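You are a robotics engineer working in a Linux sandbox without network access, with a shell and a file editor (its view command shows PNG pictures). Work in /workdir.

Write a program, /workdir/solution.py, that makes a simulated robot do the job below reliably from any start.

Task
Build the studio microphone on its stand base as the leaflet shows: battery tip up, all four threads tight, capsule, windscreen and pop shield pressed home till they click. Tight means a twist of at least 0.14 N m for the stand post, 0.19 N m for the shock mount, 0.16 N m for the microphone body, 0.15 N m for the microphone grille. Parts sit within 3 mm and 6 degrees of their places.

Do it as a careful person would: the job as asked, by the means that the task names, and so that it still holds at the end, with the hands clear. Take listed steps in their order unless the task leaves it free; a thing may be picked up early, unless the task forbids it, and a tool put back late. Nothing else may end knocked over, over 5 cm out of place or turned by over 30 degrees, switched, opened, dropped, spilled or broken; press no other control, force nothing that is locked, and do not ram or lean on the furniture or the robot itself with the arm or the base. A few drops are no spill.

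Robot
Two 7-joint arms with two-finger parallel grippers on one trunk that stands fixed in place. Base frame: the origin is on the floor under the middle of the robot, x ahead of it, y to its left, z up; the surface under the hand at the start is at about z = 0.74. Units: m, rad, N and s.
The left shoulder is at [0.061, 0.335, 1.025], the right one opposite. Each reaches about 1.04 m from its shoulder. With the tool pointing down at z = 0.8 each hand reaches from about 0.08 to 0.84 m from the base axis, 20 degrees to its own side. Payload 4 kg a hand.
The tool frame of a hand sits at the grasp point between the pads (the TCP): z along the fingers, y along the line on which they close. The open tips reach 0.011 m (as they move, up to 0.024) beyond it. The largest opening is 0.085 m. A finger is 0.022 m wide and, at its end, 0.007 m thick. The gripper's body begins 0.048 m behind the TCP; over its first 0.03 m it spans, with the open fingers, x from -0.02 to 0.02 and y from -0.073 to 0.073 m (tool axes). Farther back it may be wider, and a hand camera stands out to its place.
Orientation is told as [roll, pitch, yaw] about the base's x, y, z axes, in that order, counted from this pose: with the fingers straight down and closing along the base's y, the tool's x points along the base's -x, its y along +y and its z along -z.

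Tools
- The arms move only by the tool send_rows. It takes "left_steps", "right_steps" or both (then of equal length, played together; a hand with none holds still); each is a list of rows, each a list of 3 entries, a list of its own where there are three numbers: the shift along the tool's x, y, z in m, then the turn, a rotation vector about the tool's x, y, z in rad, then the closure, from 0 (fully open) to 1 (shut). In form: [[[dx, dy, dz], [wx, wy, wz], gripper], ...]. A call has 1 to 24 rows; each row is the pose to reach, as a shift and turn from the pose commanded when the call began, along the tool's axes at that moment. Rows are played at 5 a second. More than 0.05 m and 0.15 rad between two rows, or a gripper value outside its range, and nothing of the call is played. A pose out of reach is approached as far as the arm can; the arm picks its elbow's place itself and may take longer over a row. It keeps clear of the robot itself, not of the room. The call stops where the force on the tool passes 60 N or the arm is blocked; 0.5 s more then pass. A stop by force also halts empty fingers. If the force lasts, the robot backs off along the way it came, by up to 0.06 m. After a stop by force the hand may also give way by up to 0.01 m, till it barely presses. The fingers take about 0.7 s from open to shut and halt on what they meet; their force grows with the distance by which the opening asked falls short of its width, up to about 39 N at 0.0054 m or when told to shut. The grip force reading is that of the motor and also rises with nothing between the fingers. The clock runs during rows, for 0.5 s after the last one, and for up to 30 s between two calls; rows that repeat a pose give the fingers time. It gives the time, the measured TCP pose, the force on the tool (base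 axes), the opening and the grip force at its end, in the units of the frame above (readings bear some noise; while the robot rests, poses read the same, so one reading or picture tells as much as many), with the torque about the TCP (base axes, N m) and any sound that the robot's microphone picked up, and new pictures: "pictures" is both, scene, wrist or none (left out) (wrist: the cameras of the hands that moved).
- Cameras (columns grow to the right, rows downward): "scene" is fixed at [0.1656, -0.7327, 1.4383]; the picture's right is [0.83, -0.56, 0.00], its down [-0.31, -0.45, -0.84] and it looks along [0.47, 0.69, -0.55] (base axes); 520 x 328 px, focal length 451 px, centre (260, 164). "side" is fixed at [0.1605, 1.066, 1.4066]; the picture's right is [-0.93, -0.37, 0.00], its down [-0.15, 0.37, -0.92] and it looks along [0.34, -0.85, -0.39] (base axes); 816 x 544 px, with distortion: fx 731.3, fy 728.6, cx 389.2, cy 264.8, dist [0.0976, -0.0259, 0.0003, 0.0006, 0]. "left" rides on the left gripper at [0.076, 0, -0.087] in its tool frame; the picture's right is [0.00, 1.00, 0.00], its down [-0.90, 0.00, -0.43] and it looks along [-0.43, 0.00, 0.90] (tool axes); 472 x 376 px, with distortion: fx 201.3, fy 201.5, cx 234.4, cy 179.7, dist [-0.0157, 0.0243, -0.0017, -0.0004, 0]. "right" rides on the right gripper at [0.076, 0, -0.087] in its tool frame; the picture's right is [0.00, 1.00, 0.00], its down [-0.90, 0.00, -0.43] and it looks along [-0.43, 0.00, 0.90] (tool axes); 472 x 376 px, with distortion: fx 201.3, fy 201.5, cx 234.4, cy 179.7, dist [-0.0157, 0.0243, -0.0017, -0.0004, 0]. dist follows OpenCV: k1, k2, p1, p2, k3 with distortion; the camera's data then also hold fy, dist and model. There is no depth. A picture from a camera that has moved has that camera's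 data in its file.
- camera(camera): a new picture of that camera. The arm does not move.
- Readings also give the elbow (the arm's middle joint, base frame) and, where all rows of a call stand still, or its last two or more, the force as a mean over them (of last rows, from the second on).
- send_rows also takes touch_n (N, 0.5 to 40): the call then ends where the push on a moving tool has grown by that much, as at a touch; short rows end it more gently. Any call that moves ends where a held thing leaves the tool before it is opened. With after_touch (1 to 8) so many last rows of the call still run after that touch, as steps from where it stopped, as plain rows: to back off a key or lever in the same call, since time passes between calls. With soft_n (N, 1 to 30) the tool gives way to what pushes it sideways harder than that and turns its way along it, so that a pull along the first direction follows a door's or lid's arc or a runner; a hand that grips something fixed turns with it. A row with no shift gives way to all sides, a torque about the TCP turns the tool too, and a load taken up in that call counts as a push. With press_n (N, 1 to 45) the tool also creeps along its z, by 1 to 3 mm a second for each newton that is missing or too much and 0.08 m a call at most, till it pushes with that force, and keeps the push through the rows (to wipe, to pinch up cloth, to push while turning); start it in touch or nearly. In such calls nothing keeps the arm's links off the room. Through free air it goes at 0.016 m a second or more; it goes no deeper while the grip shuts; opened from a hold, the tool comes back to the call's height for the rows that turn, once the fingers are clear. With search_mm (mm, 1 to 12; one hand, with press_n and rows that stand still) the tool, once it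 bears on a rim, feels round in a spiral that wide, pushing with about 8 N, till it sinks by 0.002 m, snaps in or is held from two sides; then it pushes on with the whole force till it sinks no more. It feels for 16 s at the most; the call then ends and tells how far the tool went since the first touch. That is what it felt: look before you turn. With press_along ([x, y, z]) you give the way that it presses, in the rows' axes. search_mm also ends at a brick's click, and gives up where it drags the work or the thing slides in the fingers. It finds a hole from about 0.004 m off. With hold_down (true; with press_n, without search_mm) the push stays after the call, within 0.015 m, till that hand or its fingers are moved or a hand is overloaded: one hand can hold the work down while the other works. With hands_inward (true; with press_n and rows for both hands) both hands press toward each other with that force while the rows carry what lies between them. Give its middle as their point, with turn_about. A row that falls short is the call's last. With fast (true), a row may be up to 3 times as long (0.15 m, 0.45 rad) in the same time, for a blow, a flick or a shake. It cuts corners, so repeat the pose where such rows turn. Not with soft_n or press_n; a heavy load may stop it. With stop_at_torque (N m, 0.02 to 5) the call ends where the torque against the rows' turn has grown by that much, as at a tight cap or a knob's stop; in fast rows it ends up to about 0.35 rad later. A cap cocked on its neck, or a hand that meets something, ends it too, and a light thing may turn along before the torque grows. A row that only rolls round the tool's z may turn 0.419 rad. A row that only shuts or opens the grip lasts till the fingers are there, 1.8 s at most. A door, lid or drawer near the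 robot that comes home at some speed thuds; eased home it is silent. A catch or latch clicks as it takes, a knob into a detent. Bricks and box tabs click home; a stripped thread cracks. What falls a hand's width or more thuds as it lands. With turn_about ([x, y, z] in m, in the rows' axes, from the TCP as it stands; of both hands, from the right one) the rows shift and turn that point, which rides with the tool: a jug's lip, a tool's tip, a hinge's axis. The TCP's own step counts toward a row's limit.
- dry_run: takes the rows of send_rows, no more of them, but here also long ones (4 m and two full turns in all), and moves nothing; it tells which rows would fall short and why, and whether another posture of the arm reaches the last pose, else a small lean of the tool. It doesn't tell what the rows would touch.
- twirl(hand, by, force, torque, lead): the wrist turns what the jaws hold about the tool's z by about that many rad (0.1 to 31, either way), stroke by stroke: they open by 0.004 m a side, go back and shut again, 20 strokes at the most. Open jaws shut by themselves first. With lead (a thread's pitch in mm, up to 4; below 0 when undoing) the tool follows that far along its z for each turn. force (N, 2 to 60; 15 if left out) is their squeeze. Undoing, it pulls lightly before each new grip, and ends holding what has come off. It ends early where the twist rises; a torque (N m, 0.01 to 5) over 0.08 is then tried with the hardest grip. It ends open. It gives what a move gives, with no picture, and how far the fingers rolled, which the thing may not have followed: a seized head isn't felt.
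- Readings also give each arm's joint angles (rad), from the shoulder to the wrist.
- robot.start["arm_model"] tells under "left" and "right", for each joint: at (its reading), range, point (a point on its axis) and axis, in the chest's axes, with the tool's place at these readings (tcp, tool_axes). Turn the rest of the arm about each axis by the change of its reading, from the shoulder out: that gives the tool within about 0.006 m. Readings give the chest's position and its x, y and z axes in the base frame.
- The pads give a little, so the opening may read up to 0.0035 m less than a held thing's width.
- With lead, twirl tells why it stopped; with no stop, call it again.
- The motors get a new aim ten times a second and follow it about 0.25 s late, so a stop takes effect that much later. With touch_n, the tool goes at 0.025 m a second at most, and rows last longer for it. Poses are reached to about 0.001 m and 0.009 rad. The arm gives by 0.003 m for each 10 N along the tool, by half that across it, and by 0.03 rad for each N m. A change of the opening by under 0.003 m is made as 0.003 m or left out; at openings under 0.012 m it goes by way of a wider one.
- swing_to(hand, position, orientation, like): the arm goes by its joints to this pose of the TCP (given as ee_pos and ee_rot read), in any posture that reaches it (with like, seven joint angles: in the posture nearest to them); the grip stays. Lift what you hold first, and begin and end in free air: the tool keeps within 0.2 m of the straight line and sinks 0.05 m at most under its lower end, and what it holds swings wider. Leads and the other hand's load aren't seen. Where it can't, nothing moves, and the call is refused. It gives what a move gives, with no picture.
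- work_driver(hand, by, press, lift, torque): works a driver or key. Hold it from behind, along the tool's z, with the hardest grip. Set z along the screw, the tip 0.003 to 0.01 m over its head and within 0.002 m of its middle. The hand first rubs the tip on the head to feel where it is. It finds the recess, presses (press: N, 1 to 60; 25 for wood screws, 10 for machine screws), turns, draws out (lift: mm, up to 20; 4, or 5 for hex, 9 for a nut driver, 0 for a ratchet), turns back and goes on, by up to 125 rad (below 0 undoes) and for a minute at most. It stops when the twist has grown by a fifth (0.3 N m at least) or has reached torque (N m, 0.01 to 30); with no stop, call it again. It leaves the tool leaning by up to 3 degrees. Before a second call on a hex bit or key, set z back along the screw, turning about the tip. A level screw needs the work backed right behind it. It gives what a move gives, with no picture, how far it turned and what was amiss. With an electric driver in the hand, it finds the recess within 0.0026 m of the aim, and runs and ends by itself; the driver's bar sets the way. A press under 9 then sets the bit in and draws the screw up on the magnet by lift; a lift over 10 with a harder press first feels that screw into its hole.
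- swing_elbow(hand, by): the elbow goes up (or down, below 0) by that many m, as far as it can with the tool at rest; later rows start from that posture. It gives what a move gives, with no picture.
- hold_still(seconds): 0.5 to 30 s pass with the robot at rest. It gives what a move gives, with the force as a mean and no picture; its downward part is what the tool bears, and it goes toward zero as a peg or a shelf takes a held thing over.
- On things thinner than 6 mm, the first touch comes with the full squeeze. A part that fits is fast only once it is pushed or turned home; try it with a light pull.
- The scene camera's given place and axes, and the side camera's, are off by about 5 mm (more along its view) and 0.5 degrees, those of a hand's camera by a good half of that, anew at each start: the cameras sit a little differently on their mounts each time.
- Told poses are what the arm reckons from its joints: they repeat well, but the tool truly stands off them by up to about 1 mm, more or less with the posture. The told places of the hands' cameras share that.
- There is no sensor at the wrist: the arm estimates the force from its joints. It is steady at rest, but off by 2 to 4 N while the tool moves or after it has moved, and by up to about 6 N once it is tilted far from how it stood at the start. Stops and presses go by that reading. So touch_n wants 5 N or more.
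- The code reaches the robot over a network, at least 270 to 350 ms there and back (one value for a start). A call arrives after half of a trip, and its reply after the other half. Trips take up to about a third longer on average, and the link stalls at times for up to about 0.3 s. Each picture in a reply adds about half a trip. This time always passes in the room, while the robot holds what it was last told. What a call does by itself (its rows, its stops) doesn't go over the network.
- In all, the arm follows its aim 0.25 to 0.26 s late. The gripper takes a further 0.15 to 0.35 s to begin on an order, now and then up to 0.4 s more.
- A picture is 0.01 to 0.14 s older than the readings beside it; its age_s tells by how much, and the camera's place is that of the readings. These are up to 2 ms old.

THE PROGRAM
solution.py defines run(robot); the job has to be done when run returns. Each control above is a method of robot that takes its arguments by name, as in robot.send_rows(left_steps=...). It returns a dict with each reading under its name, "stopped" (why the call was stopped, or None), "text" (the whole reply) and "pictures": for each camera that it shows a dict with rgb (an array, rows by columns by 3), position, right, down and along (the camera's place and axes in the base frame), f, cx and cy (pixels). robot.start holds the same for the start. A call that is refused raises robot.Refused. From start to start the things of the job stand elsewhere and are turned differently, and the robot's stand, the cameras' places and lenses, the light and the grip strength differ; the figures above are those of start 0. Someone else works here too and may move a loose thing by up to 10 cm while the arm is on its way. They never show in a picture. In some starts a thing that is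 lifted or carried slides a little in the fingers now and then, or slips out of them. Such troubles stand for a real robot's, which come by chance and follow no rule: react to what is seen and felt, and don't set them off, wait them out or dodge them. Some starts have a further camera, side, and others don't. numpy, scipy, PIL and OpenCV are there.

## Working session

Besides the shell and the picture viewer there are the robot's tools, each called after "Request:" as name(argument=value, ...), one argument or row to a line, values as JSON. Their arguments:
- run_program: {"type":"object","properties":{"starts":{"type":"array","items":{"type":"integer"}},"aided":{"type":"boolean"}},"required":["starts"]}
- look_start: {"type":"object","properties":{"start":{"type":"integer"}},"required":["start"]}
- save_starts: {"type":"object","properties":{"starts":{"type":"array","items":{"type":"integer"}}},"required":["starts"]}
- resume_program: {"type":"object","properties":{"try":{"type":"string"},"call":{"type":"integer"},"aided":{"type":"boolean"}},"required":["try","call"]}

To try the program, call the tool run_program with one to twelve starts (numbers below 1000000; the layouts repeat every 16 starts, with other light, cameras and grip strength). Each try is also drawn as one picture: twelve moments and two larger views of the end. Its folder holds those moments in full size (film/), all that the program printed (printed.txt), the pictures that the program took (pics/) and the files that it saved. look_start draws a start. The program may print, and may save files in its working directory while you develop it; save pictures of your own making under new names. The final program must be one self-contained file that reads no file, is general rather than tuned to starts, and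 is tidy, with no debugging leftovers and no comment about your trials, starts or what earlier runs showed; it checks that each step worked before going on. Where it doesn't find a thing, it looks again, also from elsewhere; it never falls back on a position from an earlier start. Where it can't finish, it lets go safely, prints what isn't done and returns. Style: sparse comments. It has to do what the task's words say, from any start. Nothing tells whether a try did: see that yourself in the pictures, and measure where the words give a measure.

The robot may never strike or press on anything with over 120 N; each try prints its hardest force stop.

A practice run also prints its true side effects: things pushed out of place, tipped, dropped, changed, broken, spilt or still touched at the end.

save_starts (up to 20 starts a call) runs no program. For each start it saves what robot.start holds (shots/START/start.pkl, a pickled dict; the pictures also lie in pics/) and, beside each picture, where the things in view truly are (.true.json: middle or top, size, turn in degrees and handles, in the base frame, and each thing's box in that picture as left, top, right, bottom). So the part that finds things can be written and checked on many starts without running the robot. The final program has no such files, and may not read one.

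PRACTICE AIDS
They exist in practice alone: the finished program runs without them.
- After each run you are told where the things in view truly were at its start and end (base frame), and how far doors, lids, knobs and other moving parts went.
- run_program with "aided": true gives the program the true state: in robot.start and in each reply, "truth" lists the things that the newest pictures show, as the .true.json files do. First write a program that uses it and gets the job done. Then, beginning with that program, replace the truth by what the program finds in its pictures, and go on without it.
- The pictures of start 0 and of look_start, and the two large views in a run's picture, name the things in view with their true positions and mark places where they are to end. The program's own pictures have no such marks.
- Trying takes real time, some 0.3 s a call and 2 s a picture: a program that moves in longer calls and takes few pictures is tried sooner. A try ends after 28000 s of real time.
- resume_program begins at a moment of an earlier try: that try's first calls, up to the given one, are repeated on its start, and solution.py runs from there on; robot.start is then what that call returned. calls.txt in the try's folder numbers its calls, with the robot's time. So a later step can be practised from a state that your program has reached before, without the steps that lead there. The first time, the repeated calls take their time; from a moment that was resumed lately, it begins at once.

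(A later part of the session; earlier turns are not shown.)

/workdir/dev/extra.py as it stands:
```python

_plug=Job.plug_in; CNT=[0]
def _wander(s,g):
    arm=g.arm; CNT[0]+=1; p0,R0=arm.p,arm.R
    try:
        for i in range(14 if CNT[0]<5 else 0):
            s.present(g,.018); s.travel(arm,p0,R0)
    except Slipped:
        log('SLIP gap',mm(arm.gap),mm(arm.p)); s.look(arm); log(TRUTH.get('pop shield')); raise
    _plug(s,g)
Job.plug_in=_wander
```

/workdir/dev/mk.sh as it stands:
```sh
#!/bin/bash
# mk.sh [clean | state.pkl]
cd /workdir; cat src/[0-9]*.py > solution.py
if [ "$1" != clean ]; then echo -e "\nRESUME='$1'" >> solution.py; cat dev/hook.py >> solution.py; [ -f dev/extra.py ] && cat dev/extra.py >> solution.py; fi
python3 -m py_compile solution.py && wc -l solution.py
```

```bash
cd /workdir; cat src/6_plan.py; cat dev/hook.py
```

```text
# ---------------------------------------------------------------- planning

FITTER = "right"
SOCKET_HEADING = np.radians(-50)
STAND_OFF = 0.07
FIT, STAND, LAY, SHIFT = range(4)
PROGRESS_COST = np.array([0.0, 1.5, 4.0, 6.5])
SLANTS = 15, 30, 45, 55, 62, 68, 80, 90, 105, 120, 130, 145, 180


class Grasp:
    """A pose of a tool on a part; offset and attitude are the part's pose in the tool's axes."""

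    def __init__(self, arm, part, p, R, width, opening, use):
        self.arm, self.part, self.width, self.opening, self.use = arm, part, width, opening, use
        self.soft = part.name == "windscreen"
        self.fix(p, R)

    def fix(self, p, R):
        self.p, self.R = p, R
        self.offset, self.attitude = (self.part.p - p) @ R, R.T @ self.part.R

    def holds(self):
        """Whether the fingers stand as far apart as the part would keep them."""
        return max(self.width / 3, self.width - 0.008 * (1 + self.soft)) < self.arm.gap < self.width + 0.004

    def follow(self):
        """Move the part along with the hand, unless the fingers have lost it."""
        arm, part = self.arm, self.part
        if arm.gap < self.width and not self.holds():
            arm.load = part.p = None
            raise Slipped(f"the {part.name} slipped out of the fingers")
        part.p, part.R = arm.p + arm.R @ self.offset, arm.R @ self.attitude

    @property
    def before(self):
        return self.p - STAND_OFF * self.R[:, 2]

    def holding(self, p, R):
        """The tool's poses that bring the part to p and R."""
        axes = R @ self.attitude.T
        return p - axes @ self.offset, axes


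def crowding(distance, scale):
    return 4 * np.exp(-np.maximum(distance, -5 * scale) / scale)


def grips(part):
    """Ways to hold the part, in its own axes: fingertips, tool axes, width, use and cost."""
    width, top, levels = part.grip
    slant, level, depth, around = (rows := grid(SLANTS, levels, [0, 5, 12], ROUND, [width])).T[:4]
    cost = 0.8 - depth / 24 + np.abs(level - levels[:1]) / 20 + 0.3 * (slant == 68)
    if part.name == "pop shield":
        leans = [62, 75, 90, 105, 118]
        rows = np.r_[np.c_[rows, np.full(len(rows), FIT), cost][(np.abs(slant - 55) < 15) & (around == 180)],
                     grid(leans, [26, 38, 50], [2], [180], [width], [LAY], [1]),
                     grid(leans, NECK_LEVELS, [2], [180], [NECK_WIDTH], [LAY], [1])]
    else:
        rows = np.r_[grid([0], [top], [0], ROUND, [width], [FIT, STAND], [0]),
                     np.c_[rows, np.digitize(slant, [0, 70, 160]), cost]]
    slant, level, depth, around, width, use, cost = rows.T
    slant, radial = np.radians(slant)[:, None], heading(np.radians(around))
    along, closing = -np.cos(slant) * UP - np.sin(slant) * radial, np.cross(UP, radial)
    tips = (UP * level[:, None] + along * depth[:, None]) / 1000
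    ways = [np.c_[tips, along, closing * flip, width / 1000, use, cost] for flip in (1, -1)]
    if part.round:
        around, flip, depth, aside = grid(np.radians(ROUND), [1, -1], [0.001, 0.004, 0.009], [0, -1, 1]).T
        along = heading(around)
        tips = UP * part.length / 2 + along * depth[:, None] + np.cross(UP, along) * 0.007 * aside[:, None]
        by_ends = np.tile([part.length, LAY], (len(tips), 1))
        ways.append(np.c_[tips, along, flip[:, None] * UP, by_ends, 1 + np.abs(aside) + (depth < 0.004)])
    tips, along, closing, rest = np.split(np.concatenate(ways), [3, 6, 9], axis=1)
    use = rest[:, 1].astype(int)
    return tips, frame(along, np.cross(closing, along)), rest[:, 0], use, rest[:, 2] + PROGRESS_COST[use]


def plan_grasp(scene, arms, part, failed=()):
    """The best grasp that brings the part nearer to being fitted, or None."""
    tips, R, width, use, cost = grips(part)
    R, tips = part.R @ R, placed(tips, part.p, part.R)
    p = tips - R[:, :, 2] * tip_reach(width)[:, None]
    lean = angle_between(R[:, :, 2], -UP)
    closed = placed_spheres(hand_spheres(width), p, R)
    cost += crowding(scene.headroom(closed) + 0.001, 0.001) + 0.5 * lean ** 2
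    cost += crowding((part.distance(closed[:, -len(PALM):, :3]) - PALM[:, 3]).min(axis=1), 0.003)
    if part.round:
        cost[(use == FIT) & (not scene.stands(part))] = np.inf
    for grasp in failed:
        cost += 3 * np.exp(-norm(p - grasp.p) / 0.02 - norm(R - grasp.R).max(axis=1) / 0.5)
    index, margin = grid(np.flatnonzero((cost < 12) & (lean < 1.22)), [0.004, 0.007, 0.012]).T
    p, R, width, use, cost = (values[index.astype(int)] for values in (p, R, width, use, cost))
    opening = np.minimum(width + 2 * margin, WIDEST)
    hand = placed_spheres(hand_spheres(opening), p, R)
    sweep = [hand - np.pad(R[:, None, :, 2] * back, ((0, 0), (0, 0), (0, 1)))
             for back in (0, 0.006, 0.013, 0.026, 0.045, STAND_OFF)]
    sweep += [placed_spheres(hand_spheres(width), p + UP * lift, R) for lift in (0, 0.025)]
    cost += crowding(np.min([scene.clearance(spheres, part) for spheres in sweep], axis=0), 0.004)
    cost += crowding(np.min([scene.headroom(spheres) for spheres in sweep[:3]], axis=0) + 0.001, 0.001)
    cost += crowding((opening - width) / 2, 0.002)

    options = []
    short = np.argsort(cost)[:500]
    for arm in arms.values():
        q, strain = arm.solve(p[short], R[short])
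        strain = np.maximum(strain, arm.solve(p[short] - STAND_OFF * R[short, :, 2], R[short], q, 6)[1])
        strain[scene.clearance(arm.forearm(q)) < 0.01] = np.inf
        strain[(use[short] == FIT) & (arm.hand != FITTER) & part.round] = np.inf
        away = norm(p[short] - STAND_OFF * R[short, :, 2] - arm.p) + 0.05 * norm(R[short] - arm.R).max(axis=1)
        total = cost[short] + strain + 0.4 * np.minimum(away / 0.05, 1) + 0.3 * (arm.hand != FITTER)
        options += [(total[k], Grasp(arm, part, p[i], R[i], width[i], opening[i], use[i]))
                    for k, i in enumerate(short) if strain[k] < 1]
    hopeless = set()
    for total, grasp in sorted(options, key=lambda option: option[0]):
        kind = grasp.arm, grasp.use, *np.round(part.axis @ np.c_[grasp.R, grasp.p], 3)
        if total < 16 and kind not in hopeless:
            if can_fit(scene, grasp) if grasp.use == FIT else plan_place(scene, arms, grasp):
                return grasp
            if part.round and grasp.use != FIT:
                hopeless.add(kind)
    return None


def can_fit(scene, grasp):
    """Whether the hand can centre the part by a crosswise grip, and bring it to its seat."""
    part, arm = grasp.part, grasp.arm
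    if part.name == "base":
        return False
    if not part.round:
        p, R = grasp.holding(*scene.seat(part))
        return np.isfinite(ease(scene, arm, p[None], R[None], grasp.width + 0.006, part)[0])
    R = rolled(grasp.R, np.linspace(0, np.pi / 2, 7))
    p = np.tile(grasp.p, (7, 1))
    spheres = placed_spheres(hand_spheres(grasp.opening), p, R)
    return scene.clearance(spheres, part).min() > 0.006 and arm.solve(p, R)[1].max() < 0.7


def ease(scene, arm, p, R, gap, part):
    """The cost of coming to each of these poses along the tool's z; infinite where it can't be."""
    hand, back = hand_spheres(gap), STAND_OFF * R[:, :, 2]
    q, strain = arm.solve(p, R)
    free = scene.clearance(arm.forearm(q), part)
    for shift in (0, 0.05 * UP, -back):
        free = np.minimum(free, scene.clearance(placed_spheres(hand, p + shift, R), part))
        strain = np.maximum(strain, arm.solve(p + shift, R, q, 5)[1])
    fine = (strain < 0.9) & (free > 0.008) & (scene.headroom(placed_spheres(hand, p, R)) > 0.002)
    return np.where(fine, crowding(free, 0.008) + 2 * strain, np.inf)


def plan_side_view(scene, grasp):
    """A pose of the tool that shows the part from another side than the way in to the grasp."""
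    aside = heading(np.radians([90, 135, 180, 225, 270])) @ grasp.R.T
    p = grasp.before + np.concatenate([0.11 * aside + UP * rise for rise in (0.01, 0.06, 0.12)])
    R = np.tile(grasp.R, (len(p), 1, 1))
    cost = sum(ease(scene, grasp.arm, at, R, WIDEST, None) for at in (p, (p + grasp.before) / 2))
    cost += 8 * p[:, 2] + norm(p - grasp.arm.p)
    return p[cost.argmin()] if np.isfinite(cost.min()) else grasp.before + 0.04 * UP, grasp.R


def plan_place(scene, arms, grasp):
    """Where to set the grasped part down in the open, as its (p, R), or None."""
    part, mat, gap = grasp.part, scene.mat, min(grasp.width + 0.02, WIDEST)
    lay = grasp.use == LAY or part.name == "pop shield"
    if part is scene.base:
        spots = placed(grid([-0.125, -0.105], np.arange(-0.24, 0.2, 0.02), [0]), mat.p, mat.R)
        turns = turn(UP * SOCKET_HEADING)[None]
        cost = 6 * np.abs(spots[:, 1] + 0.04)
    else:
        rows = [-0.14, -0.1, -0.06, 0.05, 0.08, 0.11, 0.14]
        spots = placed(grid(rows, np.arange(-0.2, 0.21, 0.04), [0]), mat.p, mat.R)
        posture = TOOL_DOWN if grasp.use == SHIFT else np.eye(3)
        if lay:
            posture = frame(-grasp.attitude[2] * [1, 1, 0], UP).T
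        turns = turn(UP * np.radians(ROUND)[:, None]) @ posture
        to_base = norm(spots - scene.base.p)
        cost = (2 * norm(spots - part.p) + 2 * to_base + 30 * np.maximum(0.15 - to_base, 0)
                + 0.5 * (mat.height(spots) < MAT) + 10 * np.maximum(spots[:, 0] - 0.6, 0))
    spots[:, 2] = mat.height(spots)
    room = scene.clearance(np.c_[spots + 0.02 * UP, np.full(len(spots), part.radius)][:, None], part)
    cost += np.where(room > 0.02, crowding(room, 0.02), np.inf)
    spot, way = grid(np.argsort(cost)[:16], range(len(turns))).T
    R = turns[way]
    p = spots[spot] - R[:, :, 2] * [1, 1, 0] * part.length / 2
    p[:, 2] -= (R[:, 2] @ part.skin.T).min(axis=1)
    if part.name == "pop shield":
        hand = placed_spheres(hand_spheres(gap), *grasp.holding(p, R))
        p[:, 2] += np.maximum(0, 0.003 - scene.headroom(hand))
    at, axes = grasp.holding(p, R)
    cost = cost[spot] + ease(scene, grasp.arm, at, axes, gap, part) + 0.15 * norm(axes - grasp.R).max(axis=1)
    if lay:
        top, skin = R[:, :, 2], placed(part.skin, p, R)
        grip = p + top * part.grip[2][0] / 1000 + 0.03 * unit(UP + 0.55 * top)
        cost += ease(scene, arms[FITTER], grip, frame(-UP - 0.55 * top, top), gap + 0.012, part)
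        room = scene.clearance(np.pad(skin, ((0, 0), (0, 0), (0, 1))), part)
        cost[(room < 0.015) | (np.ptp(mat.height(skin), axis=1) > 0)] = np.inf
    best = cost.argmin()
    return (p[best], R[best]) if np.isfinite(cost[best]) else None


def ways(start, end, low):
    """Corners of routes, and how far the tool has turned at each: first those up, across and
    down, the short or low ones foremost; then detours drawn at random."""
    def in_order(routes):
        def cost(route):
            corners, turned = route
            length = norm(np.diff(corners, axis=0)).sum()
            return length + 3 * low * corners[:, 2].max() + abs(turned[2] - 0.5) / 8
        return sorted(routes, key=cost)

    sideways, plain = unit(np.cross(end - start + [1e-6, 0, 0], UP)), []
    for rise, aside, arch, turned in grid(np.arange(0, 0.34, 0.03), [0, 0.1, -0.1, 0.2, -0.2],
                                          [0, 0.08], [0.5, 0, 1]):
        level = min(start[2], end[2]) + rise
        first, last = (p + UP * max(level - p[2], 0) for p in (start, end))
        middle = (first + last) / 2 + aside * sideways + arch * UP
        plain.append((np.array([start, first, middle, last, end]), [0, 0, turned, 1, 1]))
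    random, detours = np.random.default_rng(0), []
    for spread in np.linspace(0.02, 0.12, 800):
        first, middle, last = random.normal(spread * UP, spread, (3, 3))
        corners = [start, start + first, (start + first + end + last + middle) / 2, end + last, end]
        detours.append((np.array(corners), [0, *np.sort(np.clip(random.uniform(-0.5, 1.5, 3), 0, 1)), 1]))
    return in_order(plain) + in_order(detours)


def plan_route(scene, arm, p, R):
    """Rows that take the tool to p and R, clear of things and within the joints' ranges."""
    spheres, held, margin = hand_spheres(arm.gap), None, 0.025
    if arm.load:
        held, margin = arm.load.part, 0.015
        skin = placed(held.skin[::3], arm.load.offset, arm.load.attitude)
        spheres = np.r_[spheres, np.pad(skin, ((0, 0), (0, 1)))]
    q = arm.solve(np.array([arm.p, p]), np.array([arm.R, R]))[0]
    q[0, 6] += 2 * np.pi * np.round((arm.q[6] - q[0, 6]) / (2 * np.pi))
    ps, Rs = path([arm.p, p], arm.R, R, 0.05)
    rolls = np.unwrap(np.r_[q[0, 6], arm.solve(ps, Rs)[0][:, 6]])
    winding = np.round((q[1, 6] - rolls[-1]) / (2 * np.pi) * (arm.axes[6] @ arm.tool[:, 2]))
    best, least = None, 1.0
    for corners, turned in ways(arm.p, p, bool(held)):
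        ps, Rs = path(corners, arm.R, R, 0.025 if held else 0.04, turned, winding)
        fault = 0
        if scene.mat:
            shapes = placed_spheres(spheres, ps, Rs)
            free = np.minimum(scene.clearance(shapes, held), scene.headroom(shapes) - 0.008)
            from_ends = np.minimum(norm(ps - arm.p), norm(ps - p))
            wanted = np.minimum(margin, min(free[0], free[-1]) + 0.15 * from_ends)
            fault = max(0, (wanted - free).max()) / (0.75 * margin)
        if fault < least:
            q, strain = arm.solve(ps, Rs, rounds=15)
            fault += 2 * max(0, strain.max() - max(0.6, strain[0], strain[-1]))
            fault += bool(scene.mat and scene.clearance(arm.forearm(q), held).min() < -0.005)
        if fault < least - 0.1:
            best, least = (ps, Rs), fault
        if least < 0.2:
            break
    if best is None:
        raise NoWay(f"the {arm.hand} arm finds no way")
    return best


# ================= dev hooks
import pickle, time, traceback, os
FULL={'base':'stand base','post':'stand post','shock mount':'shock mount','body':'microphone body','battery':'microphone battery','capsule':'microphone capsule','grille':'microphone grille','windscreen':'foam windscreen','pop shield':'pop shield'}
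LOG=open('log.txt','a'); TRUTH={}; ST={'n':0,'t':0}
_print=print
def log(*a):
    with np.printoptions(precision=3,suppress=True,linewidth=200): _print('%3d %4.0f'%(ST['n'],ST['t']),*a,file=LOG,flush=True)
def print(*a): log('PRINT',*a); _print(*[str(x)[:150] for x in a])
def mm(v): return '('+' '.join('%.1f'%(x*1e3) for x in np.ravel(v))+')'
class Spy:
    def __init__(s,r): s.r=r; s.start=r.start; s.Refused=r.Refused
    def __getattr__(s,name):
        def call(**kw):
            ST['n']+=1; o=getattr(s.r,name)(**kw); ST['t']=o.get('time_s',ST['t'])
            if name=='camera':
                TRUTH.clear()
                for t in o.get('truth') or []: TRUTH[t['name']]=t
                ST['truth']=dict(TRUTH)
            extra=[l[:130].replace('; the commanded pose is now the measured one','') for l in o['text'].split('\n') if not l.startswith(('left_','right_','chest','time_s','stops so far')) and 'joints allow' not in l and 'as much as was asked' not in l]
            if name=='twirl': log('    twirl %.1f'%o['fingers rolled'],o['stopped'],o.get('right_ft_torque'),[l for l in extra if l.startswith('heard')])
            elif extra and name not in('camera','swing_elbow'): log('   ',name,extra)
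            return o
        return call
def err(part,p=None,R=None):
    t=TRUTH.get(FULL[part.name]); p=part.p if p is None else p; R=part.R if R is None else R
    if p is None: return 'LOST'+(' true %s tilt %d'%(t['centre'],t['tilt']) if t else '')
    L=.036 if part.name=='base' else part.length; m=p+R[:,2]*L/2; tilt=np.degrees(angle_between(R[:,2],UP))
    s='at %s tilt %.0f'%(mm(m),tilt)
    if t:
        s+=' err %s dtilt %.0f'%(mm(m-t['centre']),tilt-t['tilt'])
        if part.name=='base': s+=' dyaw %.1f'%((np.degrees(np.arctan2(R[1,0],R[0,0]))-t['yaw']+90+180)%360-180)
    return s
def after(cls,name,fn):
    old=getattr(cls,name)
    def new(s,*a,**k):
        r=old(s,*a,**k); fn(s,r,*a,**k); return r
    setattr(cls,name,new)
def before(cls,name,fn):
    old=getattr(cls,name)
    def new(s,*a,**k):
        fn(s,*a,**k); return old(s,*a,**k)
    setattr(cls,name,new)
def _look(s,v,arm):
    pickle.dump(dict(n=ST['n'],hand=arm.hand,gap=arm.gap,corr=arm.correction,truth=ST.get('truth'),mat=s.scene.mat and (s.scene.mat.p,s.scene.mat.R),parts={n:(t.p,t.R) for n,t in s.scene.parts.items()},load=arm.load and arm.load.part.name),open('looks.pkl','ab'))
after(Job,'look',_look)
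before(Job,'look_around',lambda s,*a,**k:log('survey for:',[n for n,t in s.scene.parts.items() if t.p is None]))
def _rev(s,r,v,t):
    q=Fit(s.scene,t,v).quality(t.p,t.R) if t.p is not None else 0
    log('review',len(v),t.name,err(t),'q %.1f'%q,[n for n,o in s.scene.parts.items() if o.p is None and o is not t] or '')
after(Job,'review',_rev)
after(Job,'calibrate',lambda s,r,a:log('calib',a.hand,mm(a.correction),err(s.scene.base)))
after(Job,'locate_base',lambda s,r,*a,**k:log('tower',err(s.scene.base)))
after(Job,'check_hold',lambda s,r,a:log('hold',err(a.load.part).split('err')[-1]))
after(Job,'feel_in',lambda s,r,a,p,*k:log('feel_in',r,mm((a.p-p)@s.scene.base.R)))
after(Job,'push_home',lambda s,r,*a:log('felt',mm(r)))
before(Job,'pick',lambda s,g:log('pick',g.part.name,g.arm.hand[0],'FSLX'[g.use],'a%.0f lean %.0f m%.0f w%.0f'%(np.degrees(angle_between(-g.R[:,2],g.part.axis)),np.degrees(angle_between(-g.R[:,2],UP)),(g.opening-g.width)*500,g.width*1e3)))
after(Job,'close_on',lambda s,r,g:(abs(g.arm.gap-g.width)>.0012 or norm(g.arm.force)>6) and log('    gap %.1f F'%(g.arm.gap*1e3),g.arm.force))
def _drive(s,r,arm,p,R):
    q=arm.solve(arm.p[None],arm.R[None])[0][0]
    if abs(q[6]-arm.q[6])>.5: log('    posture',arm.hand,arm.q,'model',q)
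after(Job,'drive',_drive)
def _move(s,r,p,R=None,stride=0,**k):
    if 'touch_n' in k and not r: log('    touch at %+.1f F'%((s.p-p)[2]*1e3),s.force)
after(Arm,'move',_move)
after(Arm,'press',lambda s,r,f,*a,**k:log('    press',f,mm(s.p),s.force))
after(Job,'set_down',lambda s,r,g:log('set',g.part.name,mm(g.part.p)))
def _save(s):
    st=dict(scene=s.scene,arms={h:{k:v for k,v in vars(a).items() if k!='robot'} for h,a in s.arms.items()})
    class P(pickle.Pickler):
        def reducer_override(p,o):
            if type(o).__name__ in('Scene','Thing','Piece','Mat'): return (str,(type(o).__name__,)) if False else (dict,((('__cls',type(o).__name__),),),None,None,iter(vars(o).items()))
            return NotImplemented
    P(open('state%03d.pkl'%ST['n'],'wb')).dump(st); log('== step',s.remaining()[0])
before(Job,'advance',_save)
def _revive(o,memo):
    if isinstance(o,dict) and '__cls' in o:
        if id(o) not in memo:
            memo[id(o)]=x=object.__new__(globals()[o['__cls']])
            for k,v in o.items():
                if k!='__cls': setattr(x,k,_revive(v,memo))
        return memo[id(o)]
    if isinstance(o,dict): return {k:_revive(v,memo) for k,v in o.items()}
    if isinstance(o,list): return [_revive(v,memo) for v in o]
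    return o
_run=run
def run(robot):
    t0=time.time(); robot=Spy(robot)
    try:
        if RESUME:
            raw=pickle.load(open(RESUME,'rb')); st=_revive(raw,{}); ST['n']=int(RESUME[-7:-4])
            def init(s,r):
                s.robot=r; s.scene=st['scene']; s.arms={}
                for n,t in s.scene.parts.items():
                    t.shape(t.pieces)
                    if n!='base': t.grip=GRIPS[n]; t.shape(SHAPES[n])
                for h in SIDES: s.arms[h]=a=object.__new__(Arm); vars(a).update(st['arms'][h]); a.robot=r; a.calibrated=a.correction.any()
            Job.__init__=init
        _run(robot)
    except Exception:
        log(traceback.format_exc()); _print(traceback.format_exc()[-600:])
    log('end real %.0f cpu %.0f'%(time.time()-t0,time.process_time()))
```

```bash
cd /workdir; cat src/3_vision.py src/4_scene.py; cut -c1-200 src/2_colours.py | head -40
```

```text
PALM_ROW = 285
EDGE_BLUR = 1.0


class View:
    """A wrist picture, undistorted, with the odds of each material at each pixel."""

    def __init__(self, picture, correction, gap):
        self.focal = np.array([picture["f"], picture.get("fy", picture["f"])])
        self.centre = np.array([picture["cx"], picture["cy"]]) - 0.5
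        self.told_p = np.array(picture["position"])
        self.told_R = np.column_stack([picture["right"], picture["down"], picture["along"]])
        matrix = np.eye(3)
        matrix[:2] = np.column_stack([np.diag(self.focal), self.centre])
        lens = np.array(picture.get("dist", [0.0] * 5))
        rgb = np.ascontiguousarray(picture["rgb"], dtype=np.uint8)
        self.size = np.array(rgb.shape[1::-1])
        seen = cv2.undistort(np.full(rgb.shape[:2], 255, np.uint8), matrix, lens)
        seen[PALM_ROW:] = 0
        self.p, self.R = CAMERA_PLACE, frame(CAMERA_ALONG, [0, 1, 0])
        for finger in hand_spheres(gap)[:-len(PALM), :3].reshape(2, -1, 3):
            outline = cv2.convexHull(self.project(finger).astype(np.int32))
            cv2.polylines(cv2.fillConvexPoly(seen, outline, 0), [outline], True, 0, 14)
        self.seen = seen == 255
        self.aim(correction)
        logs = np.log(cv2.undistort(rgb, matrix, lens).astype(np.float32) + 8)
        green = logs[..., 1]
        chroma = cv2.GaussianBlur(logs @ LOG_COLOUR_AXES.T, (0, 0), 0.7)
        grain = cv2.GaussianBlur(np.abs(green - cv2.GaussianBlur(green, (0, 0), 1.5)), (0, 0), 1.5)
        self.colour = np.dstack([chroma, green, np.log(grain + 0.02)])

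    def aim(self, correction):
        """Place the camera, given its shift and turn from where it is told to be."""
        self.p = self.told_p + self.told_R @ correction[:3]
        self.R = self.told_R @ turn(correction[3:])

    def project(self, points):
        local = (points - self.p) @ self.R
        return local[..., :2] / np.maximum(local[..., 2:], 1e-3) * self.focal + self.centre

    def sample(self, image, points):
        """The image's values where the points appear, and which of them are seen at all."""
        pixels = np.rint(self.project(points)).astype(int)
        inside = np.clip(pixels, 0, self.size - 1)
        at = inside[:, 1], inside[:, 0]
        return image[at], self.seen[at] & (inside == pixels).all(axis=1)

    def classify(self, mat):
        pixels = grid(np.arange(self.size[1]), np.arange(self.size[0]))[:, ::-1]
        rays = np.c_[(pixels - self.centre) / self.focal, np.ones(len(pixels))] @ self.R.T
        self.ground = mat.backdrop(self.p, rays).reshape(self.seen.shape)
        self.balance()
        mean, spread = COLOURS[:, 3:7], COLOURS[:, 7:]
        x = self.colour.reshape(-1, 4)
        log_density = (x ** 2 @ (-0.5 / spread ** 2).T + x @ (mean / spread ** 2).T
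                       - np.sum(0.5 * (mean / spread) ** 2 + np.log(spread), axis=1))
        density = np.exp(log_density - log_density.max(axis=1, keepdims=True))
        density *= np.where(self.ground.reshape(-1, 1) == WOOD, COLOURS[:, 1], COLOURS[:, 2])
        odds = density @ (COLOURS[:, :1] == np.arange(MIRROR + 1)) + 1e-12
        odds /= odds.sum(axis=1, keepdims=True)
        odds[:, [GREY, BLACK]] = odds[:, [GREY, BLACK]] @ [[1, 0.4], [0.2, 1]]
        # The side of upright metal mostly mirrors what it stands on.
        odds[:, MIRROR] = (0.3 * odds[:, [*METALS, GREY, BLACK, MESH]].sum(axis=1)
                           + 0.7 * odds[:, [WOOD, TEAL]].sum(axis=1))
        self.odds = np.log(odds + 0.02).astype(np.float32).reshape(*self.seen.shape, -1)

    def balance(self):
        offsets = np.concatenate([self.colour[self.seen & (self.ground == material)][::7, :3] - usual
                                  for material, usual in GROUND_COLOURS.items()])
        if len(offsets) > 100:
            cast = np.median(offsets, axis=0)
            for reach in (0.25, 0.12):
                cast = np.median(offsets[norm(offsets[:, :2] - cast[:2]) <= reach], axis=0)
            self.colour[..., :3] -= np.nan_to_num(cast)

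    def paint(self, thing, p, R, margin=0):
        """For each pose: a window of the picture, and 1 + the material expected in it or 0."""
        pixels = self.project(placed(thing.corners, p, R))
        counts = np.diff(thing.cuts)
        centres = np.add.reduceat(pixels, thing.cuts[:-1], axis=1) / counts[:, None]
        pixels -= EDGE_BLUR * unit(pixels - np.repeat(centres, counts, axis=1))
        low = np.clip(pixels.min(axis=1) - margin, 0, self.size).astype(int)
        high = np.clip(pixels.max(axis=1) + margin + 2, 0, self.size).astype(int)
        fixed = np.rint(np.clip(pixels - low[:, None], -2000, 2000) * 16).astype(np.int32)
        level = np.sum((self.p - p) * R[:, :, 2], axis=1)
        orders = np.argsort(-np.abs(thing.levels - level[:, None]), axis=1)
        for (u0, v0), (u1, v1), corners, order, up in zip(low, high, fixed, orders, R[:, 2, 2]):
            labels = np.zeros((v1 - v0, u1 - u0), np.uint8)
            for i in order if labels.size else ():
                outline, material = corners[thing.cuts[i]:thing.cuts[i + 1]], thing.pieces[i].material
                if material in METALS and abs(up) > 0.8:
                    cv2.fillConvexPoly(labels, cv2.convexHull(outline), 1 + MIRROR, shift=4)
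                    outline = outline.reshape(2, -1, 2)[int(up > 0)]
                cv2.fillConvexPoly(labels, cv2.convexHull(outline), 1 + material, shift=4)
            yield (slice(v0, v1), slice(u0, u1)), labels


class Mat:
    """The mat, with the leaflet that leans on it and the clutter beside it."""

    clutter = None

    def __init__(self, views):
        cells = grid(np.arange(0.25, 1.0, 0.004), np.arange(-0.7, 0.7, 0.004), [MAT])
        votes = np.zeros(len(cells))
        samples = [view.sample(view.colour[..., :2] @ [1, 0.5], cells) for view in views]
        wood = np.percentile(np.concatenate([warmth[seen] for warmth, seen in samples]), 65)
        for warmth, seen in samples:
            votes += seen * ((warmth < wood - 0.48) * 1.0 - (warmth > wood - 0.25))
        cells, votes = cells[votes != 0], np.sign(votes[votes != 0])
        near = cells[(votes > 0) & (cells[:, 0] > 0.38)]
        if len(near) < 1500:
            raise Trouble("the mat was not found")
        guess = np.array([np.percentile(near[:, 0], 10), np.median(near[:, 1]), 0.0])

        def agreement(change):
            x, y, yaw = guess + change
            self.p, self.R = np.array([x, y, MAT]), turn(UP * yaw)
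            return votes @ np.clip(0.5 - self.outside(self.local(cells)) / 0.004, 0, 1)

        best, _ = climb(lambda changes: np.array([agreement(c) for c in changes]),
                        [0.02, 0.02, 0.04], 5)
        agreement(best)
        self.leaflet_normal = np.array([-np.cos(LEAFLET_LEAN), 0, np.sin(LEAFLET_LEAN)])

    def local(self, points):
        return (points - self.p) @ self.R

    def cells(self):
        return placed(grid(*DESK_CELLS, [0]), self.p, self.R)

    def from_clutter(self, local):
        if self.clutter is None:
            return np.ones(local.shape[:-1])
        row, column = (np.clip(np.rint((local[..., i] - cells[0]) / CELL), 0, len(cells) - 1).astype(int)
                       for i, cells in enumerate(DESK_CELLS))
        return np.maximum(self.clutter[row, column], local[..., 2] - CLUTTER_TOP)

    @staticmethod
    def outside(local):
        return np.maximum(-local[..., 0], np.abs(local[..., 1]) - MAT_HALF_WIDTH)

    def height(self, points):
        return np.where(self.outside(self.local(points)) < 0.001, MAT, DESK)

    def before_leaflet(self, local):
        return (local - [LEAFLET_FOOT, 0, 0]) @ self.leaflet_normal

    def backdrop(self, origin, rays):
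        """The material that each ray meets where no part is in the way."""
        origin, rays = self.local(origin), rays @ self.R
        hits = origin + rays * (origin[2] / np.maximum(-rays[:, 2:], 1e-6))
        ground = np.where(self.outside(hits) < 0, TEAL, WOOD)
        ground[(hits[:, 0] < DESK_EDGE) | (hits[:, 0] > WALL) | (np.abs(hits[:, 1]) > 0.65)] = UNKNOWN
        ground[self.from_clutter(hits) < 0.012] = UNKNOWN
        closing = np.maximum(-rays @ self.leaflet_normal, 1e-6)
        hits = origin + rays * (self.before_leaflet(origin) / closing)[:, None]
        ground[(np.abs(hits[:, 1]) < LEAFLET_HALF_WIDTH) & (np.abs(hits[:, 2] - 0.135) < 0.135)] = PAPER
        return ground


SURE = 0.35


class Fit:
    """Scores poses of one thing by how much better they explain the pictures than its absence."""

    def __init__(self, scene, thing, views):
        self.scene, self.thing, self.views, self.gains = scene, thing, views, []
        for view in views:
            expected, taken = scene.expected(view, thing)
            gain = np.zeros((*taken.shape, MIRROR + 3), np.float32)
            gain[..., 1:-1] = view.odds - np.take_along_axis(view.odds, expected[..., None], 2)
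            gain[..., -1] = -gain.max(axis=2)
            gain[expected == UNKNOWN] = np.clip(gain[expected == UNKNOWN], -1, 0.2)
            gain[expected == PAPER] = np.minimum(gain[expected == PAPER], 1)
            gain[taken] = np.maximum(gain[taken], 0) / 2
            gain[~view.seen] = 0
            self.gains.append(gain)
        self.index = np.arange(taken.size).reshape(taken.shape) * (MIRROR + 3)

    def evidence(self, p, R, rim=False):
        """Summed gain of each pose; with rim, less what is left unexplained just around it."""
        total = np.zeros(len(p))
        for view, gain in zip(self.views, self.gains):
            for i, (window, labels) in enumerate(view.paint(self.thing, p, R, 4 * rim)):
                if rim and labels.size:
                    near, far = (cv2.dilate(labels, np.ones((n, n), np.uint8)) for n in (3, 9))
                    labels[(far > 0) & (near == 0)] = MIRROR + 2
                total[i] += gain.take(self.index[window] + labels).sum()
        return total

    def area(self, p, R):
        """The pixels that the thing would show in all the pictures together."""
        return sum(np.count_nonzero(view.seen[window] & (labels > 0)) for view in self.views
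                   for window, labels in view.paint(self.thing, p[None], R[None]))

    def in_sight(self):
        """Whether some picture shows most of the place where the thing is thought to be."""
        skin = placed(self.thing.skin, self.thing.p, self.thing.R)
        return any(view.sample(view.seen, skin)[1].mean() > 0.7 for view in self.views)

    def quality(self, p, R):
        return self.evidence(p[None], R[None], rim=True)[0] / (self.area(p, R) + 100)

    def settle(self, p, R):
        points = placed(self.thing.skin, p, R)
        return p - UP * (points[..., 2] - self.scene.height(points, self.thing)).min(axis=-1)[..., None]

    def refine(self, p, R, step=0.004, halvings=3):
        thing = self.thing
        centre = UP * thing.length / 2
        if thing.round:
            R = frame(R[:, 2], UP + [0.01, 0.003, 0])
        middle, area = p + R @ centre, self.area(p, R) + 100
        lever = max(thing.length / 2, thing.radius)

        def poses(changes):
            changes = np.pad(changes, ((0, 0), (0, thing.round)))
            turned = R @ turn(changes[:, 3:] / lever)
            rest = self.settle(middle + changes[:, :3] - turned @ centre, turned)
            return rest + UP * changes[:, 2:3], turned

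        def score(changes):
            ps, Rs = poses(changes)
            height = (ps + Rs @ centre)[:, 2] + 2 * np.abs(changes[:, 2])
            return self.evidence(ps, Rs) / area - 25 * height

        best, _ = climb(score, [step] * (6 - thing.round), halvings)
        ps, Rs = poses(best[None])
        return ps[0], Rs[0]

    def adjust(self, p, R, leeway, pivot=None, axes=np.eye(3)):
        """The best fit near a pose, given how far it may well shift along and turn about the axes."""
        freedoms = np.diag(leeway)[np.flatnonzero(leeway)]
        pivot = p if pivot is None else pivot

        def poses(changes):
            shift, spin = (half @ axes.T for half in np.hsplit(changes @ freedoms, 2))
            return pivot + shift + turn(spin) @ (p - pivot), turn(spin) @ R

        best, _ = climb(lambda changes: self.evidence(*poses(changes)) - 10 * norm(changes) ** 2,
                        [0.5] * len(freedoms), 4)
        ps, Rs = poses(best[None])
        return ps[0], Rs[0]

    def at_rest(self, p, R):
        """The best fit near a pose that stands or lies flat."""
        thing = self.thing
        middle = p + R[:, 2] * thing.length / 2
        if thing.round:
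            R = frame(R[:, 2], UP + [0.01, 0.003, 0])
        steepest = R[:, np.abs(R[2]).argmax()]
        R = turn(swing(steepest * np.sign(steepest[2]), UP)) @ R
        p = self.settle(middle - R[:, 2] * thing.length / 2, R)
        yaw = 0 if thing.round and abs(R[2, 2]) > 0.5 else 0.2
        return self.adjust(p, R, [0.008, 0.008, 0, 0, 0, yaw], p + R[:, 2] * thing.length / 2)

    def propped(self, p, R):
        """Whether there is a step or a thing that it could lean on in this pose."""
        skin = placed(self.thing.skin, p, R)
        gap = self.scene.clearance(np.pad(skin, ((0, 0), (0, 1))), self.thing)
        return np.ptp(self.scene.height(skin, self.thing)) > 0 or gap < (0.002 if self.thing.round else 0.012)

    def track(self, p, R):
        """The best fit near a pose, or like it, in which the thing could stay."""
        free = [self.refine(*pose, 0.002, 2) for pose in self.variants(*self.refine(p, R))]
        poses = [self.at_rest(*pose) for pose in [(p, R), *free]]
        return self.choose(poses + [pose for pose in free if self.propped(*pose)])

    def find(self, least=SURE):
        """The thing's pose, near its last one or elsewhere; p is None if it is not in sight."""
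        thing, scene = self.thing, self.scene
        if thing.name == "pop shield":
            slots = [(scene.holder.p, scene.holder.R)]
            if "windscreen" not in scene.parts and scene.base.p is not None:
                slots.append(scene.seat(thing))
            pose = self.choose([self.adjust(*slot, [0.0007, 0.0007, 0, 0.04, 0.04, 0.05]) for slot in slots])
            if self.quality(*pose) > 2 * SURE:
                return pose
        poses = [] if thing.p is None else [self.track(thing.p, thing.R)]
        if not poses or self.quality(*poses[0]) < 3 * SURE or thing.moved_by(*poses[0]) > 0.008:
            poses.append(self.track(*self.search()))
        pose = self.choose(poses)
        free = self.scene.from_walls(placed(thing.skin, *pose)).min() > -0.012
        return pose if free and self.quality(*pose) > least else (None, thing.R)

    def postures(self, rise):
        around = np.linspace(0, 2 * np.pi, 16, endpoint=False)
        if self.thing.name == "base":
            return turn(UP * around[:, None])
        lying = frame(heading(around) + UP * np.tan(np.arcsin(rise / self.thing.cue.centre[2])), -UP)
        return np.concatenate([lying, [np.eye(3), TOOL_DOWN]]) if self.thing.round else lying

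    def spots(self, rise, count):
        """Places on the desk where the pictures agree on a blob like the thing's largest piece."""
        cells, cue = self.scene.mat.cells(), self.thing.cue
        cells[:, 2] = self.scene.height(cells, self.thing) + 1.4 * cue.half.min() + rise
        free = self.scene.from_walls(cells) > 0
        own = [1 + piece.material for piece in self.thing.solids]
        votes, voters = np.zeros(len(cells)), np.zeros(len(cells))
        for view, gain in zip(self.views, self.gains):
            values, seen = view.sample(gain, cells)
            votes += seen * np.maximum(values[:, own].max(axis=1) + values[:, 1 + cue.material], 0)
            voters += seen
        votes = (free * self.odds(cells) * votes / (voters + 0.5)).reshape(len(DESK_CELLS[0]), -1)
        blur = 0.7 * cue.half[0] / CELL
        blobs = cv2.GaussianBlur(votes, (0, 0), blur) - cv2.GaussianBlur(votes, (0, 0), 2.5 * blur)
        peaks = np.flatnonzero(blobs == cv2.dilate(blobs, np.ones((5, 5), np.uint8)))
        return cells[peaks[np.argsort(-blobs.flat[peaks])[:count]]]

    def search(self):
        """A rough fit, anywhere on the desk; the pop shield may also lean on something."""
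        starts = []
        for rise in np.arange(0, 0.17, 0.02) if self.thing.name == "pop shield" else [0]:
            turns = self.postures(rise)
            for spot in self.spots(rise, 2 if rise else 6):
                ps = self.settle(spot - turns @ self.thing.cue.centre, turns)
                scores = self.evidence(ps, turns, rim=True) * self.odds(ps)
                starts += [(scores[i], ps[i], turns[i]) for i in np.argsort(-scores)[:3]]
        starts.sort(key=lambda start: -start[0])
        return self.choose([self.refine(p, R, 0.006, 1) for _, p, R in starts[:6]])

    def variants(self, p, R):
        """The pose, and others that look much like it."""
        if self.thing.round:
            return [(p, R), (p + R[:, 2] * self.thing.length, R @ TOOL_DOWN)]
        disc = self.thing.cue
        turns = R @ turn(np.outer(np.radians(np.arange(0, 360, 3)), disc.axes[:, 2]))
        ps = p + (R - turns) @ disc.centre
        best = self.evidence(ps, turns).argmax()
        return [(ps[best], turns[best])]

    def choose(self, poses):
        ps, Rs = map(np.array, zip(*poses))
        return poses[np.argmax(self.evidence(ps, Rs, rim=True) * self.odds(ps))]

    def odds(self, points):
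        """Well beside the mat, what looks like a part is more often something else."""
        return np.interp(np.abs(self.scene.mat.local(points)[:, 1]), [BESIDE_MAT, 0.55], [1, 0.3])


class Scene:
    """What is known of the desk: the mat, what is fixed on it, and the parts."""

    def __init__(self):
        self.mat, self.holder, self.fixtures, self.fitted = None, None, [], []
        self.parts = {name: Thing(name, pieces) for name, pieces in SHAPES.items()}
        self.base = self.parts["base"]

    def find_mat(self, views):
        self.mat, self.fixtures = Mat(views), []
        for name, (place, pieces) in FIXTURES.items():
            fixture = Thing(name, pieces)
            fixture.p, fixture.R = self.mat.p + self.mat.R @ place, self.mat.R
            self.fixtures.append(fixture)
        self.holder = self.fixtures[-1]

    def things(self, apart_from=None):
        return [thing for thing in (*self.fixtures, *self.parts.values())
                if thing is not apart_from and thing.p is not None]

    def expected(self, view, apart_from=None):
        """The material that each pixel should show, and where that is a thing's."""
        expected, taken = view.ground.copy(), np.zeros_like(view.seen)
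        for thing in sorted(self.things(apart_from), key=lambda t: -norm(t.middle - view.p)):
            (window, labels), = view.paint(thing, thing.p[None], thing.R[None])
            expected[window][labels > 0] = labels[labels > 0] - 1
            taken[window] |= labels > 0
        return expected, taken

    def map_clutter(self, views):
        """Note how far each cell is from what lies beside the mat and is no part."""
        cells = self.mat.cells()
        votes = np.zeros(len(cells))
        for view in views:
            strange = np.sign(np.log(0.3) - view.odds[..., WOOD]) * (self.expected(view)[0] == WOOD)
            values, seen = view.sample(strange, cells)
            votes += seen * values
        near_part = np.min([part.distance(cells) for part in self.things()], axis=0) < 0.012
        free = (votes <= 0) | near_part | (np.abs(self.mat.local(cells)[:, 1]) < BESIDE_MAT)
        free = free.reshape(len(DESK_CELLS[0]), -1).astype(np.uint8)
        self.mat.clutter = CELL * cv2.distanceTransform(free, cv2.DIST_L2, 5)

    def height(self, points, thing):
        """Of what the thing could rest on at these points: the desk, the mat or the base's disc."""
        ground, base = self.mat.height(points), self.base
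        if base in self.fitted and thing is not base:
            ground[norm(points[..., :2] - base.p[:2]) < base.radius] = base.p[2] + DISC_TOP
        return ground

    def headroom(self, spheres):
        """How far each set of spheres is above the desk and the mat."""
        local = self.mat.local(spheres[..., :3])
        above_mat = np.maximum(local[..., 2], self.mat.outside(local) - 0.0015)
        return (np.minimum(spheres[..., 2] - DESK, above_mat) - spheres[..., 3]).min(axis=-1)

    def from_walls(self, points):
        """How far points are from the leaflets, the wall, the clutter and the robot's trunk."""
        local = self.mat.local(points)
        aside = np.abs(local[..., 1])
        between = np.minimum(aside - LEAFLET_HALF_WIDTH, OTHER_LEAFLETS - aside)
        least = np.max([self.mat.before_leaflet(local), local[..., 2] - LEAFLET_TOP, between], axis=0)
        return np.min([least, WALL - local[..., 0], self.mat.from_clutter(local),
                       norm(points[..., :2]) - TRUNK], axis=0)

    def clearance(self, spheres, apart_from=None):
        """How far each set of spheres is from all that stands on the desk or around it."""
        least = self.from_walls(spheres[..., :3])
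        for thing in self.things(apart_from):
            least = np.minimum(least, thing.distance(spheres[..., :3]))
        return (least - spheres[..., 3]).min(axis=-1)

    def stands(self, part):
        """Whether the part is upright, on level ground."""
        around = part.p + part.radius * heading(np.radians(ROUND))
        return angle_between(part.axis, UP) < 0.1 and np.ptp(self.height(around, part)) == 0

    def seat(self, part):
        """The part's place in the finished microphone; the pop shield's x points at it."""
        p = self.base.p + UP * SEATS[part.name].bottom
        if part.round:
            return p, np.eye(3)
        return p + self.base.R[:, 0] * SOCKET_REACH, self.base.R @ turn(np.pi * UP)

    def join(self, part):
        """Make the seated part one thing with the base, leaving out what is hidden."""
        seat = SEATS[part.name]
        self.fitted.append(part)
        if seat.pitch:
            self.base.grip = part.grip[0], part.grip[1] + 1000 * seat.bottom, ()
        if part.round:
            lower = [piece.cut(0, -1, seat.joint) if piece.round else piece for piece in self.base.pieces]
            upper = [piece.cut(seat.bottom, seat.joint, 1) for piece in part.pieces]
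            self.base.shape([piece for piece in lower + upper if piece])
            del self.parts[part.name]


# ---------------------------------------------------------------- pictures

# Log colours as warmth, tint, lightness and grain, once the wood and the mat in a picture are
# brought to GROUND_COLOURS. Each row is a Gaussian of one material: its weight before wood and
# before anything else (metal mirrors what it stands on), four means and four spreads.
COLOURS = np.array([
    [UNKNOWN, 0.05, 0.05, 0.10, 0.00, 4.4, -2.2, 0.600, 0.400, 0.90, 1.00],
    [WOOD, 0.81, 0.81, 0.40, -0.03, 4.9, -3.3, 0.039, 0.018, 0.16, 0.31],
    [WOOD, 0.19, 0.19, 0.36, -0.03, 4.6, -2.3, 0.083, 0.024, 0.29, 0.67],
    [TEAL, 0.94, 0.94, -0.11, -0.16, 4.6, -3.4, 0.025, 0.019, 0.16, 0.34],
    [TEAL, 0.06, 0.06, -0.09, -0.14, 4.4, -2.3, 0.034, 0.024, 0.30, 0.77],
    [PAPER, 0.84, 0.84, 0.08, -0.04, 5.2, -3.1, 0.027, 0.017, 0.16, 0.68],
    [PAPER, 0.16, 0.16, 0.10, -0.04, 4.3, -2.1, 0.057, 0.027, 0.46, 0.62],
    [GREY, 1.00, 1.00, 0.03, -0.02, 4.2, -3.2, 0.029, 0.019, 0.16, 0.56],
    [BLACK, 0.71, 0.57, 0.08, -0.02, 3.8, -2.7, 0.067, 0.030, 0.26, 0.64],
    [BLACK, 0.29, 0.43, 0.13, -0.04, 3.4, -1.8, 0.150, 0.055, 0.48, 0.52],
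    [CORD, 1.00, 1.00, 0.31, 0.37, 3.2, -1.3, 0.135, 0.199, 0.54, 0.44],
    [STEEL, 0.60, 0.36, 0.13, -0.04, 4.6, -2.5, 0.094, 0.024, 0.22, 0.55],
    [STEEL, 0.39, 0.45, 0.00, -0.02, 5.1, -1.9, 0.053, 0.020, 0.26, 0.56],
    [STEEL, 0.01, 0.19, -0.05, -0.13, 4.3, -2.5, 0.064, 0.040, 0.20, 0.56],
    [BRASS, 0.61, 0.68, 0.33, -0.08, 4.8, -2.7, 0.069, 0.023, 0.25, 0.52],
    [BRASS, 0.38, 0.16, 0.20, -0.08, 5.4, -2.3, 0.063, 0.026, 0.18, 0.49],
    [BRASS, 0.01, 0.16, 0.18, -0.16, 4.3, -2.7, 0.076, 0.034, 0.20, 0.50],
    [GOLD, 0.58, 0.75, 0.92, -0.31, 4.4, -2.3, 0.245, 0.084, 0.30, 0.48],
    [GOLD, 0.42, 0.25, 0.57, -0.18, 5.0, -2.0, 0.186, 0.057, 0.37, 0.38],
    [WHITE, 0.76, 0.78, 0.10, -0.04, 5.2, -2.6, 0.038, 0.018, 0.17, 0.57],
    [WHITE, 0.24, 0.22, 0.16, -0.06, 4.8, -2.5, 0.063, 0.026, 0.20, 0.41],
    [GREEN, 1.00, 1.00, 0.13, -0.54, 4.0, -2.4, 0.201, 0.153, 0.22, 0.47],
    [MESH, 0.31, 0.98, 0.02, -0.03, 4.6, -2.4, 0.036, 0.024, 0.30, 0.58],
    [MESH, 0.69, 0.02, 0.20, -0.01, 4.3, -2.5, 0.099, 0.019, 0.23, 0.63],
    [FOAM, 0.69, 0.41, 0.81, 0.30, 4.5, -3.3, 0.040, 0.019, 0.14, 0.42],
    [FOAM, 0.31, 0.59, 0.82, 0.28, 4.0, -2.8, 0.122, 0.028, 0.28, 0.60],
])
GROUND_COLOURS = {WOOD: (0.42, -0.035, 4.9), TEAL: (-0.11, -0.155, 4.69)}
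LOG_COLOUR_AXES = np.array([[0.5, 0.37, -0.87], [0.87, -1.37, 0.5]], np.float32)
```

```bash
cd /workdir; export OMP_NUM_THREADS=1 OPENBLAS_NUM_THREADS=1; mv dev/extra.py dev/extra_wander.py; dev/mk.sh; cat dev/t2.py; cat dev/ed.py; (time python3 dev/t2.py 0 1 2 3 4 5 6 7 > /tmp/t2a.txt 2>&1 &) ; time python3 dev/t2.py 8 9 10 11 12 13 14 15 > /tmp/t2b.txt 2>&1; sleep 15; cat /tmp/t2a.txt /tmp/t2b.txt | cut -c1-260
```

```text
1692 solution.py
from sl import *
ORDER=['pop shield','base','windscreen','shock mount','body','grille','capsule','battery','post']
def survey(s,V=None):
    V=V or views(s); sc=Scene(); sc.find_mat(V); Q={}
    for v in V: v.classify(sc.mat)
    for n in ORDER:
        t=sc.parts[n]; f=Fit(sc,t,V); t.p,t.R=f.find()
        if t.p is None: t.p,t.R=f.search()
        Q[n]=f.quality(t.p,t.R)
    return sc,V,Q
def job(s):
    cv2.setNumThreads(1)
    t0=time.time(); sc,V,Q=survey(s); T=vlib.truth(s); o=[]
    for n in ORDER:
        t=sc.parts[n]; tr=T[FULL[n]]; e=(t.middle-tr['centre'])*1e3; tilt=np.degrees(angle_between(t.axis,UP))
        o.append('%4.0f%s%4.0f %.1f'%(norm(e),'*' if norm(e)>5 or abs(tilt-tr['tilt'])>10 else ' ',tilt-tr['tilt'],Q[n]))
    pickle.dump({n:(t.p,t.R) for n,t in sc.parts.items()},open(f'dev/fit{s}.pkl','wb'))
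    return '%2d %2.0fs '%(s,time.time()-t0)+'|'.join(o)
if __name__=='__main__':
    import multiprocessing as mp
    print('       '+'|'.join('%13s'%n for n in ORDER))
    with mp.Pool(2) as P:
        for l in P.imap(job,[int(a) for a in sys.argv[1:]] or range(16)): print(l,flush=True)
import os; os.chdir('/workdir')
def sub(f,a,b):
    f=[g for g in __import__('glob').glob(f'/workdir/src/{f}*.py')][0] if isinstance(f,int) else f
    s=open(f).read(); assert s.count(a)==1,(f,s.count(a),a); open(f,'w').write(s.replace(a,b,1))
def between(n,a,b,new):
    f=__import__('glob').glob(f'/workdir/src/{n}*.py')[0]; s=open(f).read(); i=s.index(a); j=s.index(b,i) if b else len(s)
    open(f,'w').write(s[:i]+new+s[j:])
          pop shield|         base|   windscreen|  shock mount|         body|       grille|      capsule|      battery|         post
 0 24s    4   -0 2.5|   1   -2 3.4|   2    0 3.2|   1    0 2.7|   1   -1 2.6|   3   -1 2.6|   3   -0 2.1|   0    0 2.4|   2    0 2.0
 1 22s    2    1 2.3|   5*  -1 3.3|   3    0 3.2|   5*   2 2.5|   3   -1 2.3|   4    1 2.3|   5    0 1.7|   3    0 1.3|   3    0 1.7
 2 18s    2   -1 1.8|   3    0 3.2|   5   -3 3.5|   2    0 2.3|   2   -1 2.0|   3    1 2.5|   3   -0 2.2|   2    0 1.9|   5    0 1.4
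 3 18s    2    0 2.4|   1    0 3.2|   2    0 3.1|   1    3 2.5|   1   -1 1.8|   3   -1 2.6|   1    0 1.8|   2    0 2.3|   5*  -0 2.1
 4 18s    2    0 2.3|   4    2 3.4|   2    0 2.8|   3    6 3.0|   3   -1 2.3|   1    1 2.5|   6* -13 2.3|   2    0 2.3|   3    0 1.6
 5 17s    1   -2 2.4|   2    0 3.4|   4    0 3.2|   3    0 2.6|   4   -1 2.0|   1    0 2.0|   1    0 1.7|   2    0 1.9|   3   -0 1.3
 6 21s    2    0 2.1|   3    0 3.3|   2    0 3.0|   2    0 2.8|   4    1 2.7|   5    1 2.5|   3    0 2.1|   1    0 2.4|   4    0 2.2
 7 20s    4   -1 2.0|   6*  -2 3.4|   8*   0 3.2|   2    0 2.2|   6*  -1 2.6|   9*  -1 2.5|   5    0 1.5|   6*   0 2.1|   6*   0 2.4
          pop shield|         base|   windscreen|  shock mount|         body|       grille|      capsule|      battery|         post
 8 21s    2   -0 2.9|   5    2 3.5|   6*   0 3.2|   3    1 2.7|   4   -1 2.7|   3    1 2.8|   5    0 2.0|   4    0 1.8|   4    0 2.5
 9 23s    4    0 2.5|   3    0 3.5|   1    0 3.3|   3    0 2.7|   6*  -1 2.5|   3   -1 2.6|   3    0 2.5|   3    0 2.4|   4*  17 1.9
10 18s    4   -1 2.6|   1    0 3.5|   1    0 3.3|   3    0 2.7|   1   -1 2.3|   2   -5 2.4|   3    0 2.2|   1    0 1.6|   2   -4 2.3
11 18s    3   -2 2.3|   1    0 3.1|   1    0 2.5|   3    0 2.1|   1   -1 1.8|   1    1 2.4|   4   -0 1.8|   4    0 1.2|   3    0 0.6
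12 17s    3   -1 2.8|   3    0 3.4|   4    0 3.3|   3    0 2.6|   2   -1 2.5|   3    1 2.7|   3   -0 2.3|   3    0 2.6|   4    4 2.0
13 17s    1   -1 2.6|   3   -3 3.3|   3    0 3.4|   2    0 2.4|   2   -4 2.8|   0    0 2.5|   1   -0 2.4|   2    0 1.6|   1    0 2.0
14 22s    4   -1 2.5|   4    0 3.2|   4    0 2.9|   3    0 2.2|   2   -1 3.0|   5    1 2.6|   7* -13 2.2|   5    7 1.8|   3    0 2.0
15 21s    4   -1 2.6|   6*   0 3.3|   5*  -1 3.4|   5*   0 2.6|   5*  -1 2.1|   4    0 1.9|   7*  10 2.1|   6*   2 1.5|   6*  -8 1.1
real	1m19.230s
user	1m13.681s
sys	0m3.940s

real	1m19.733s
user	1m14.457s
sys	0m4.126s
```

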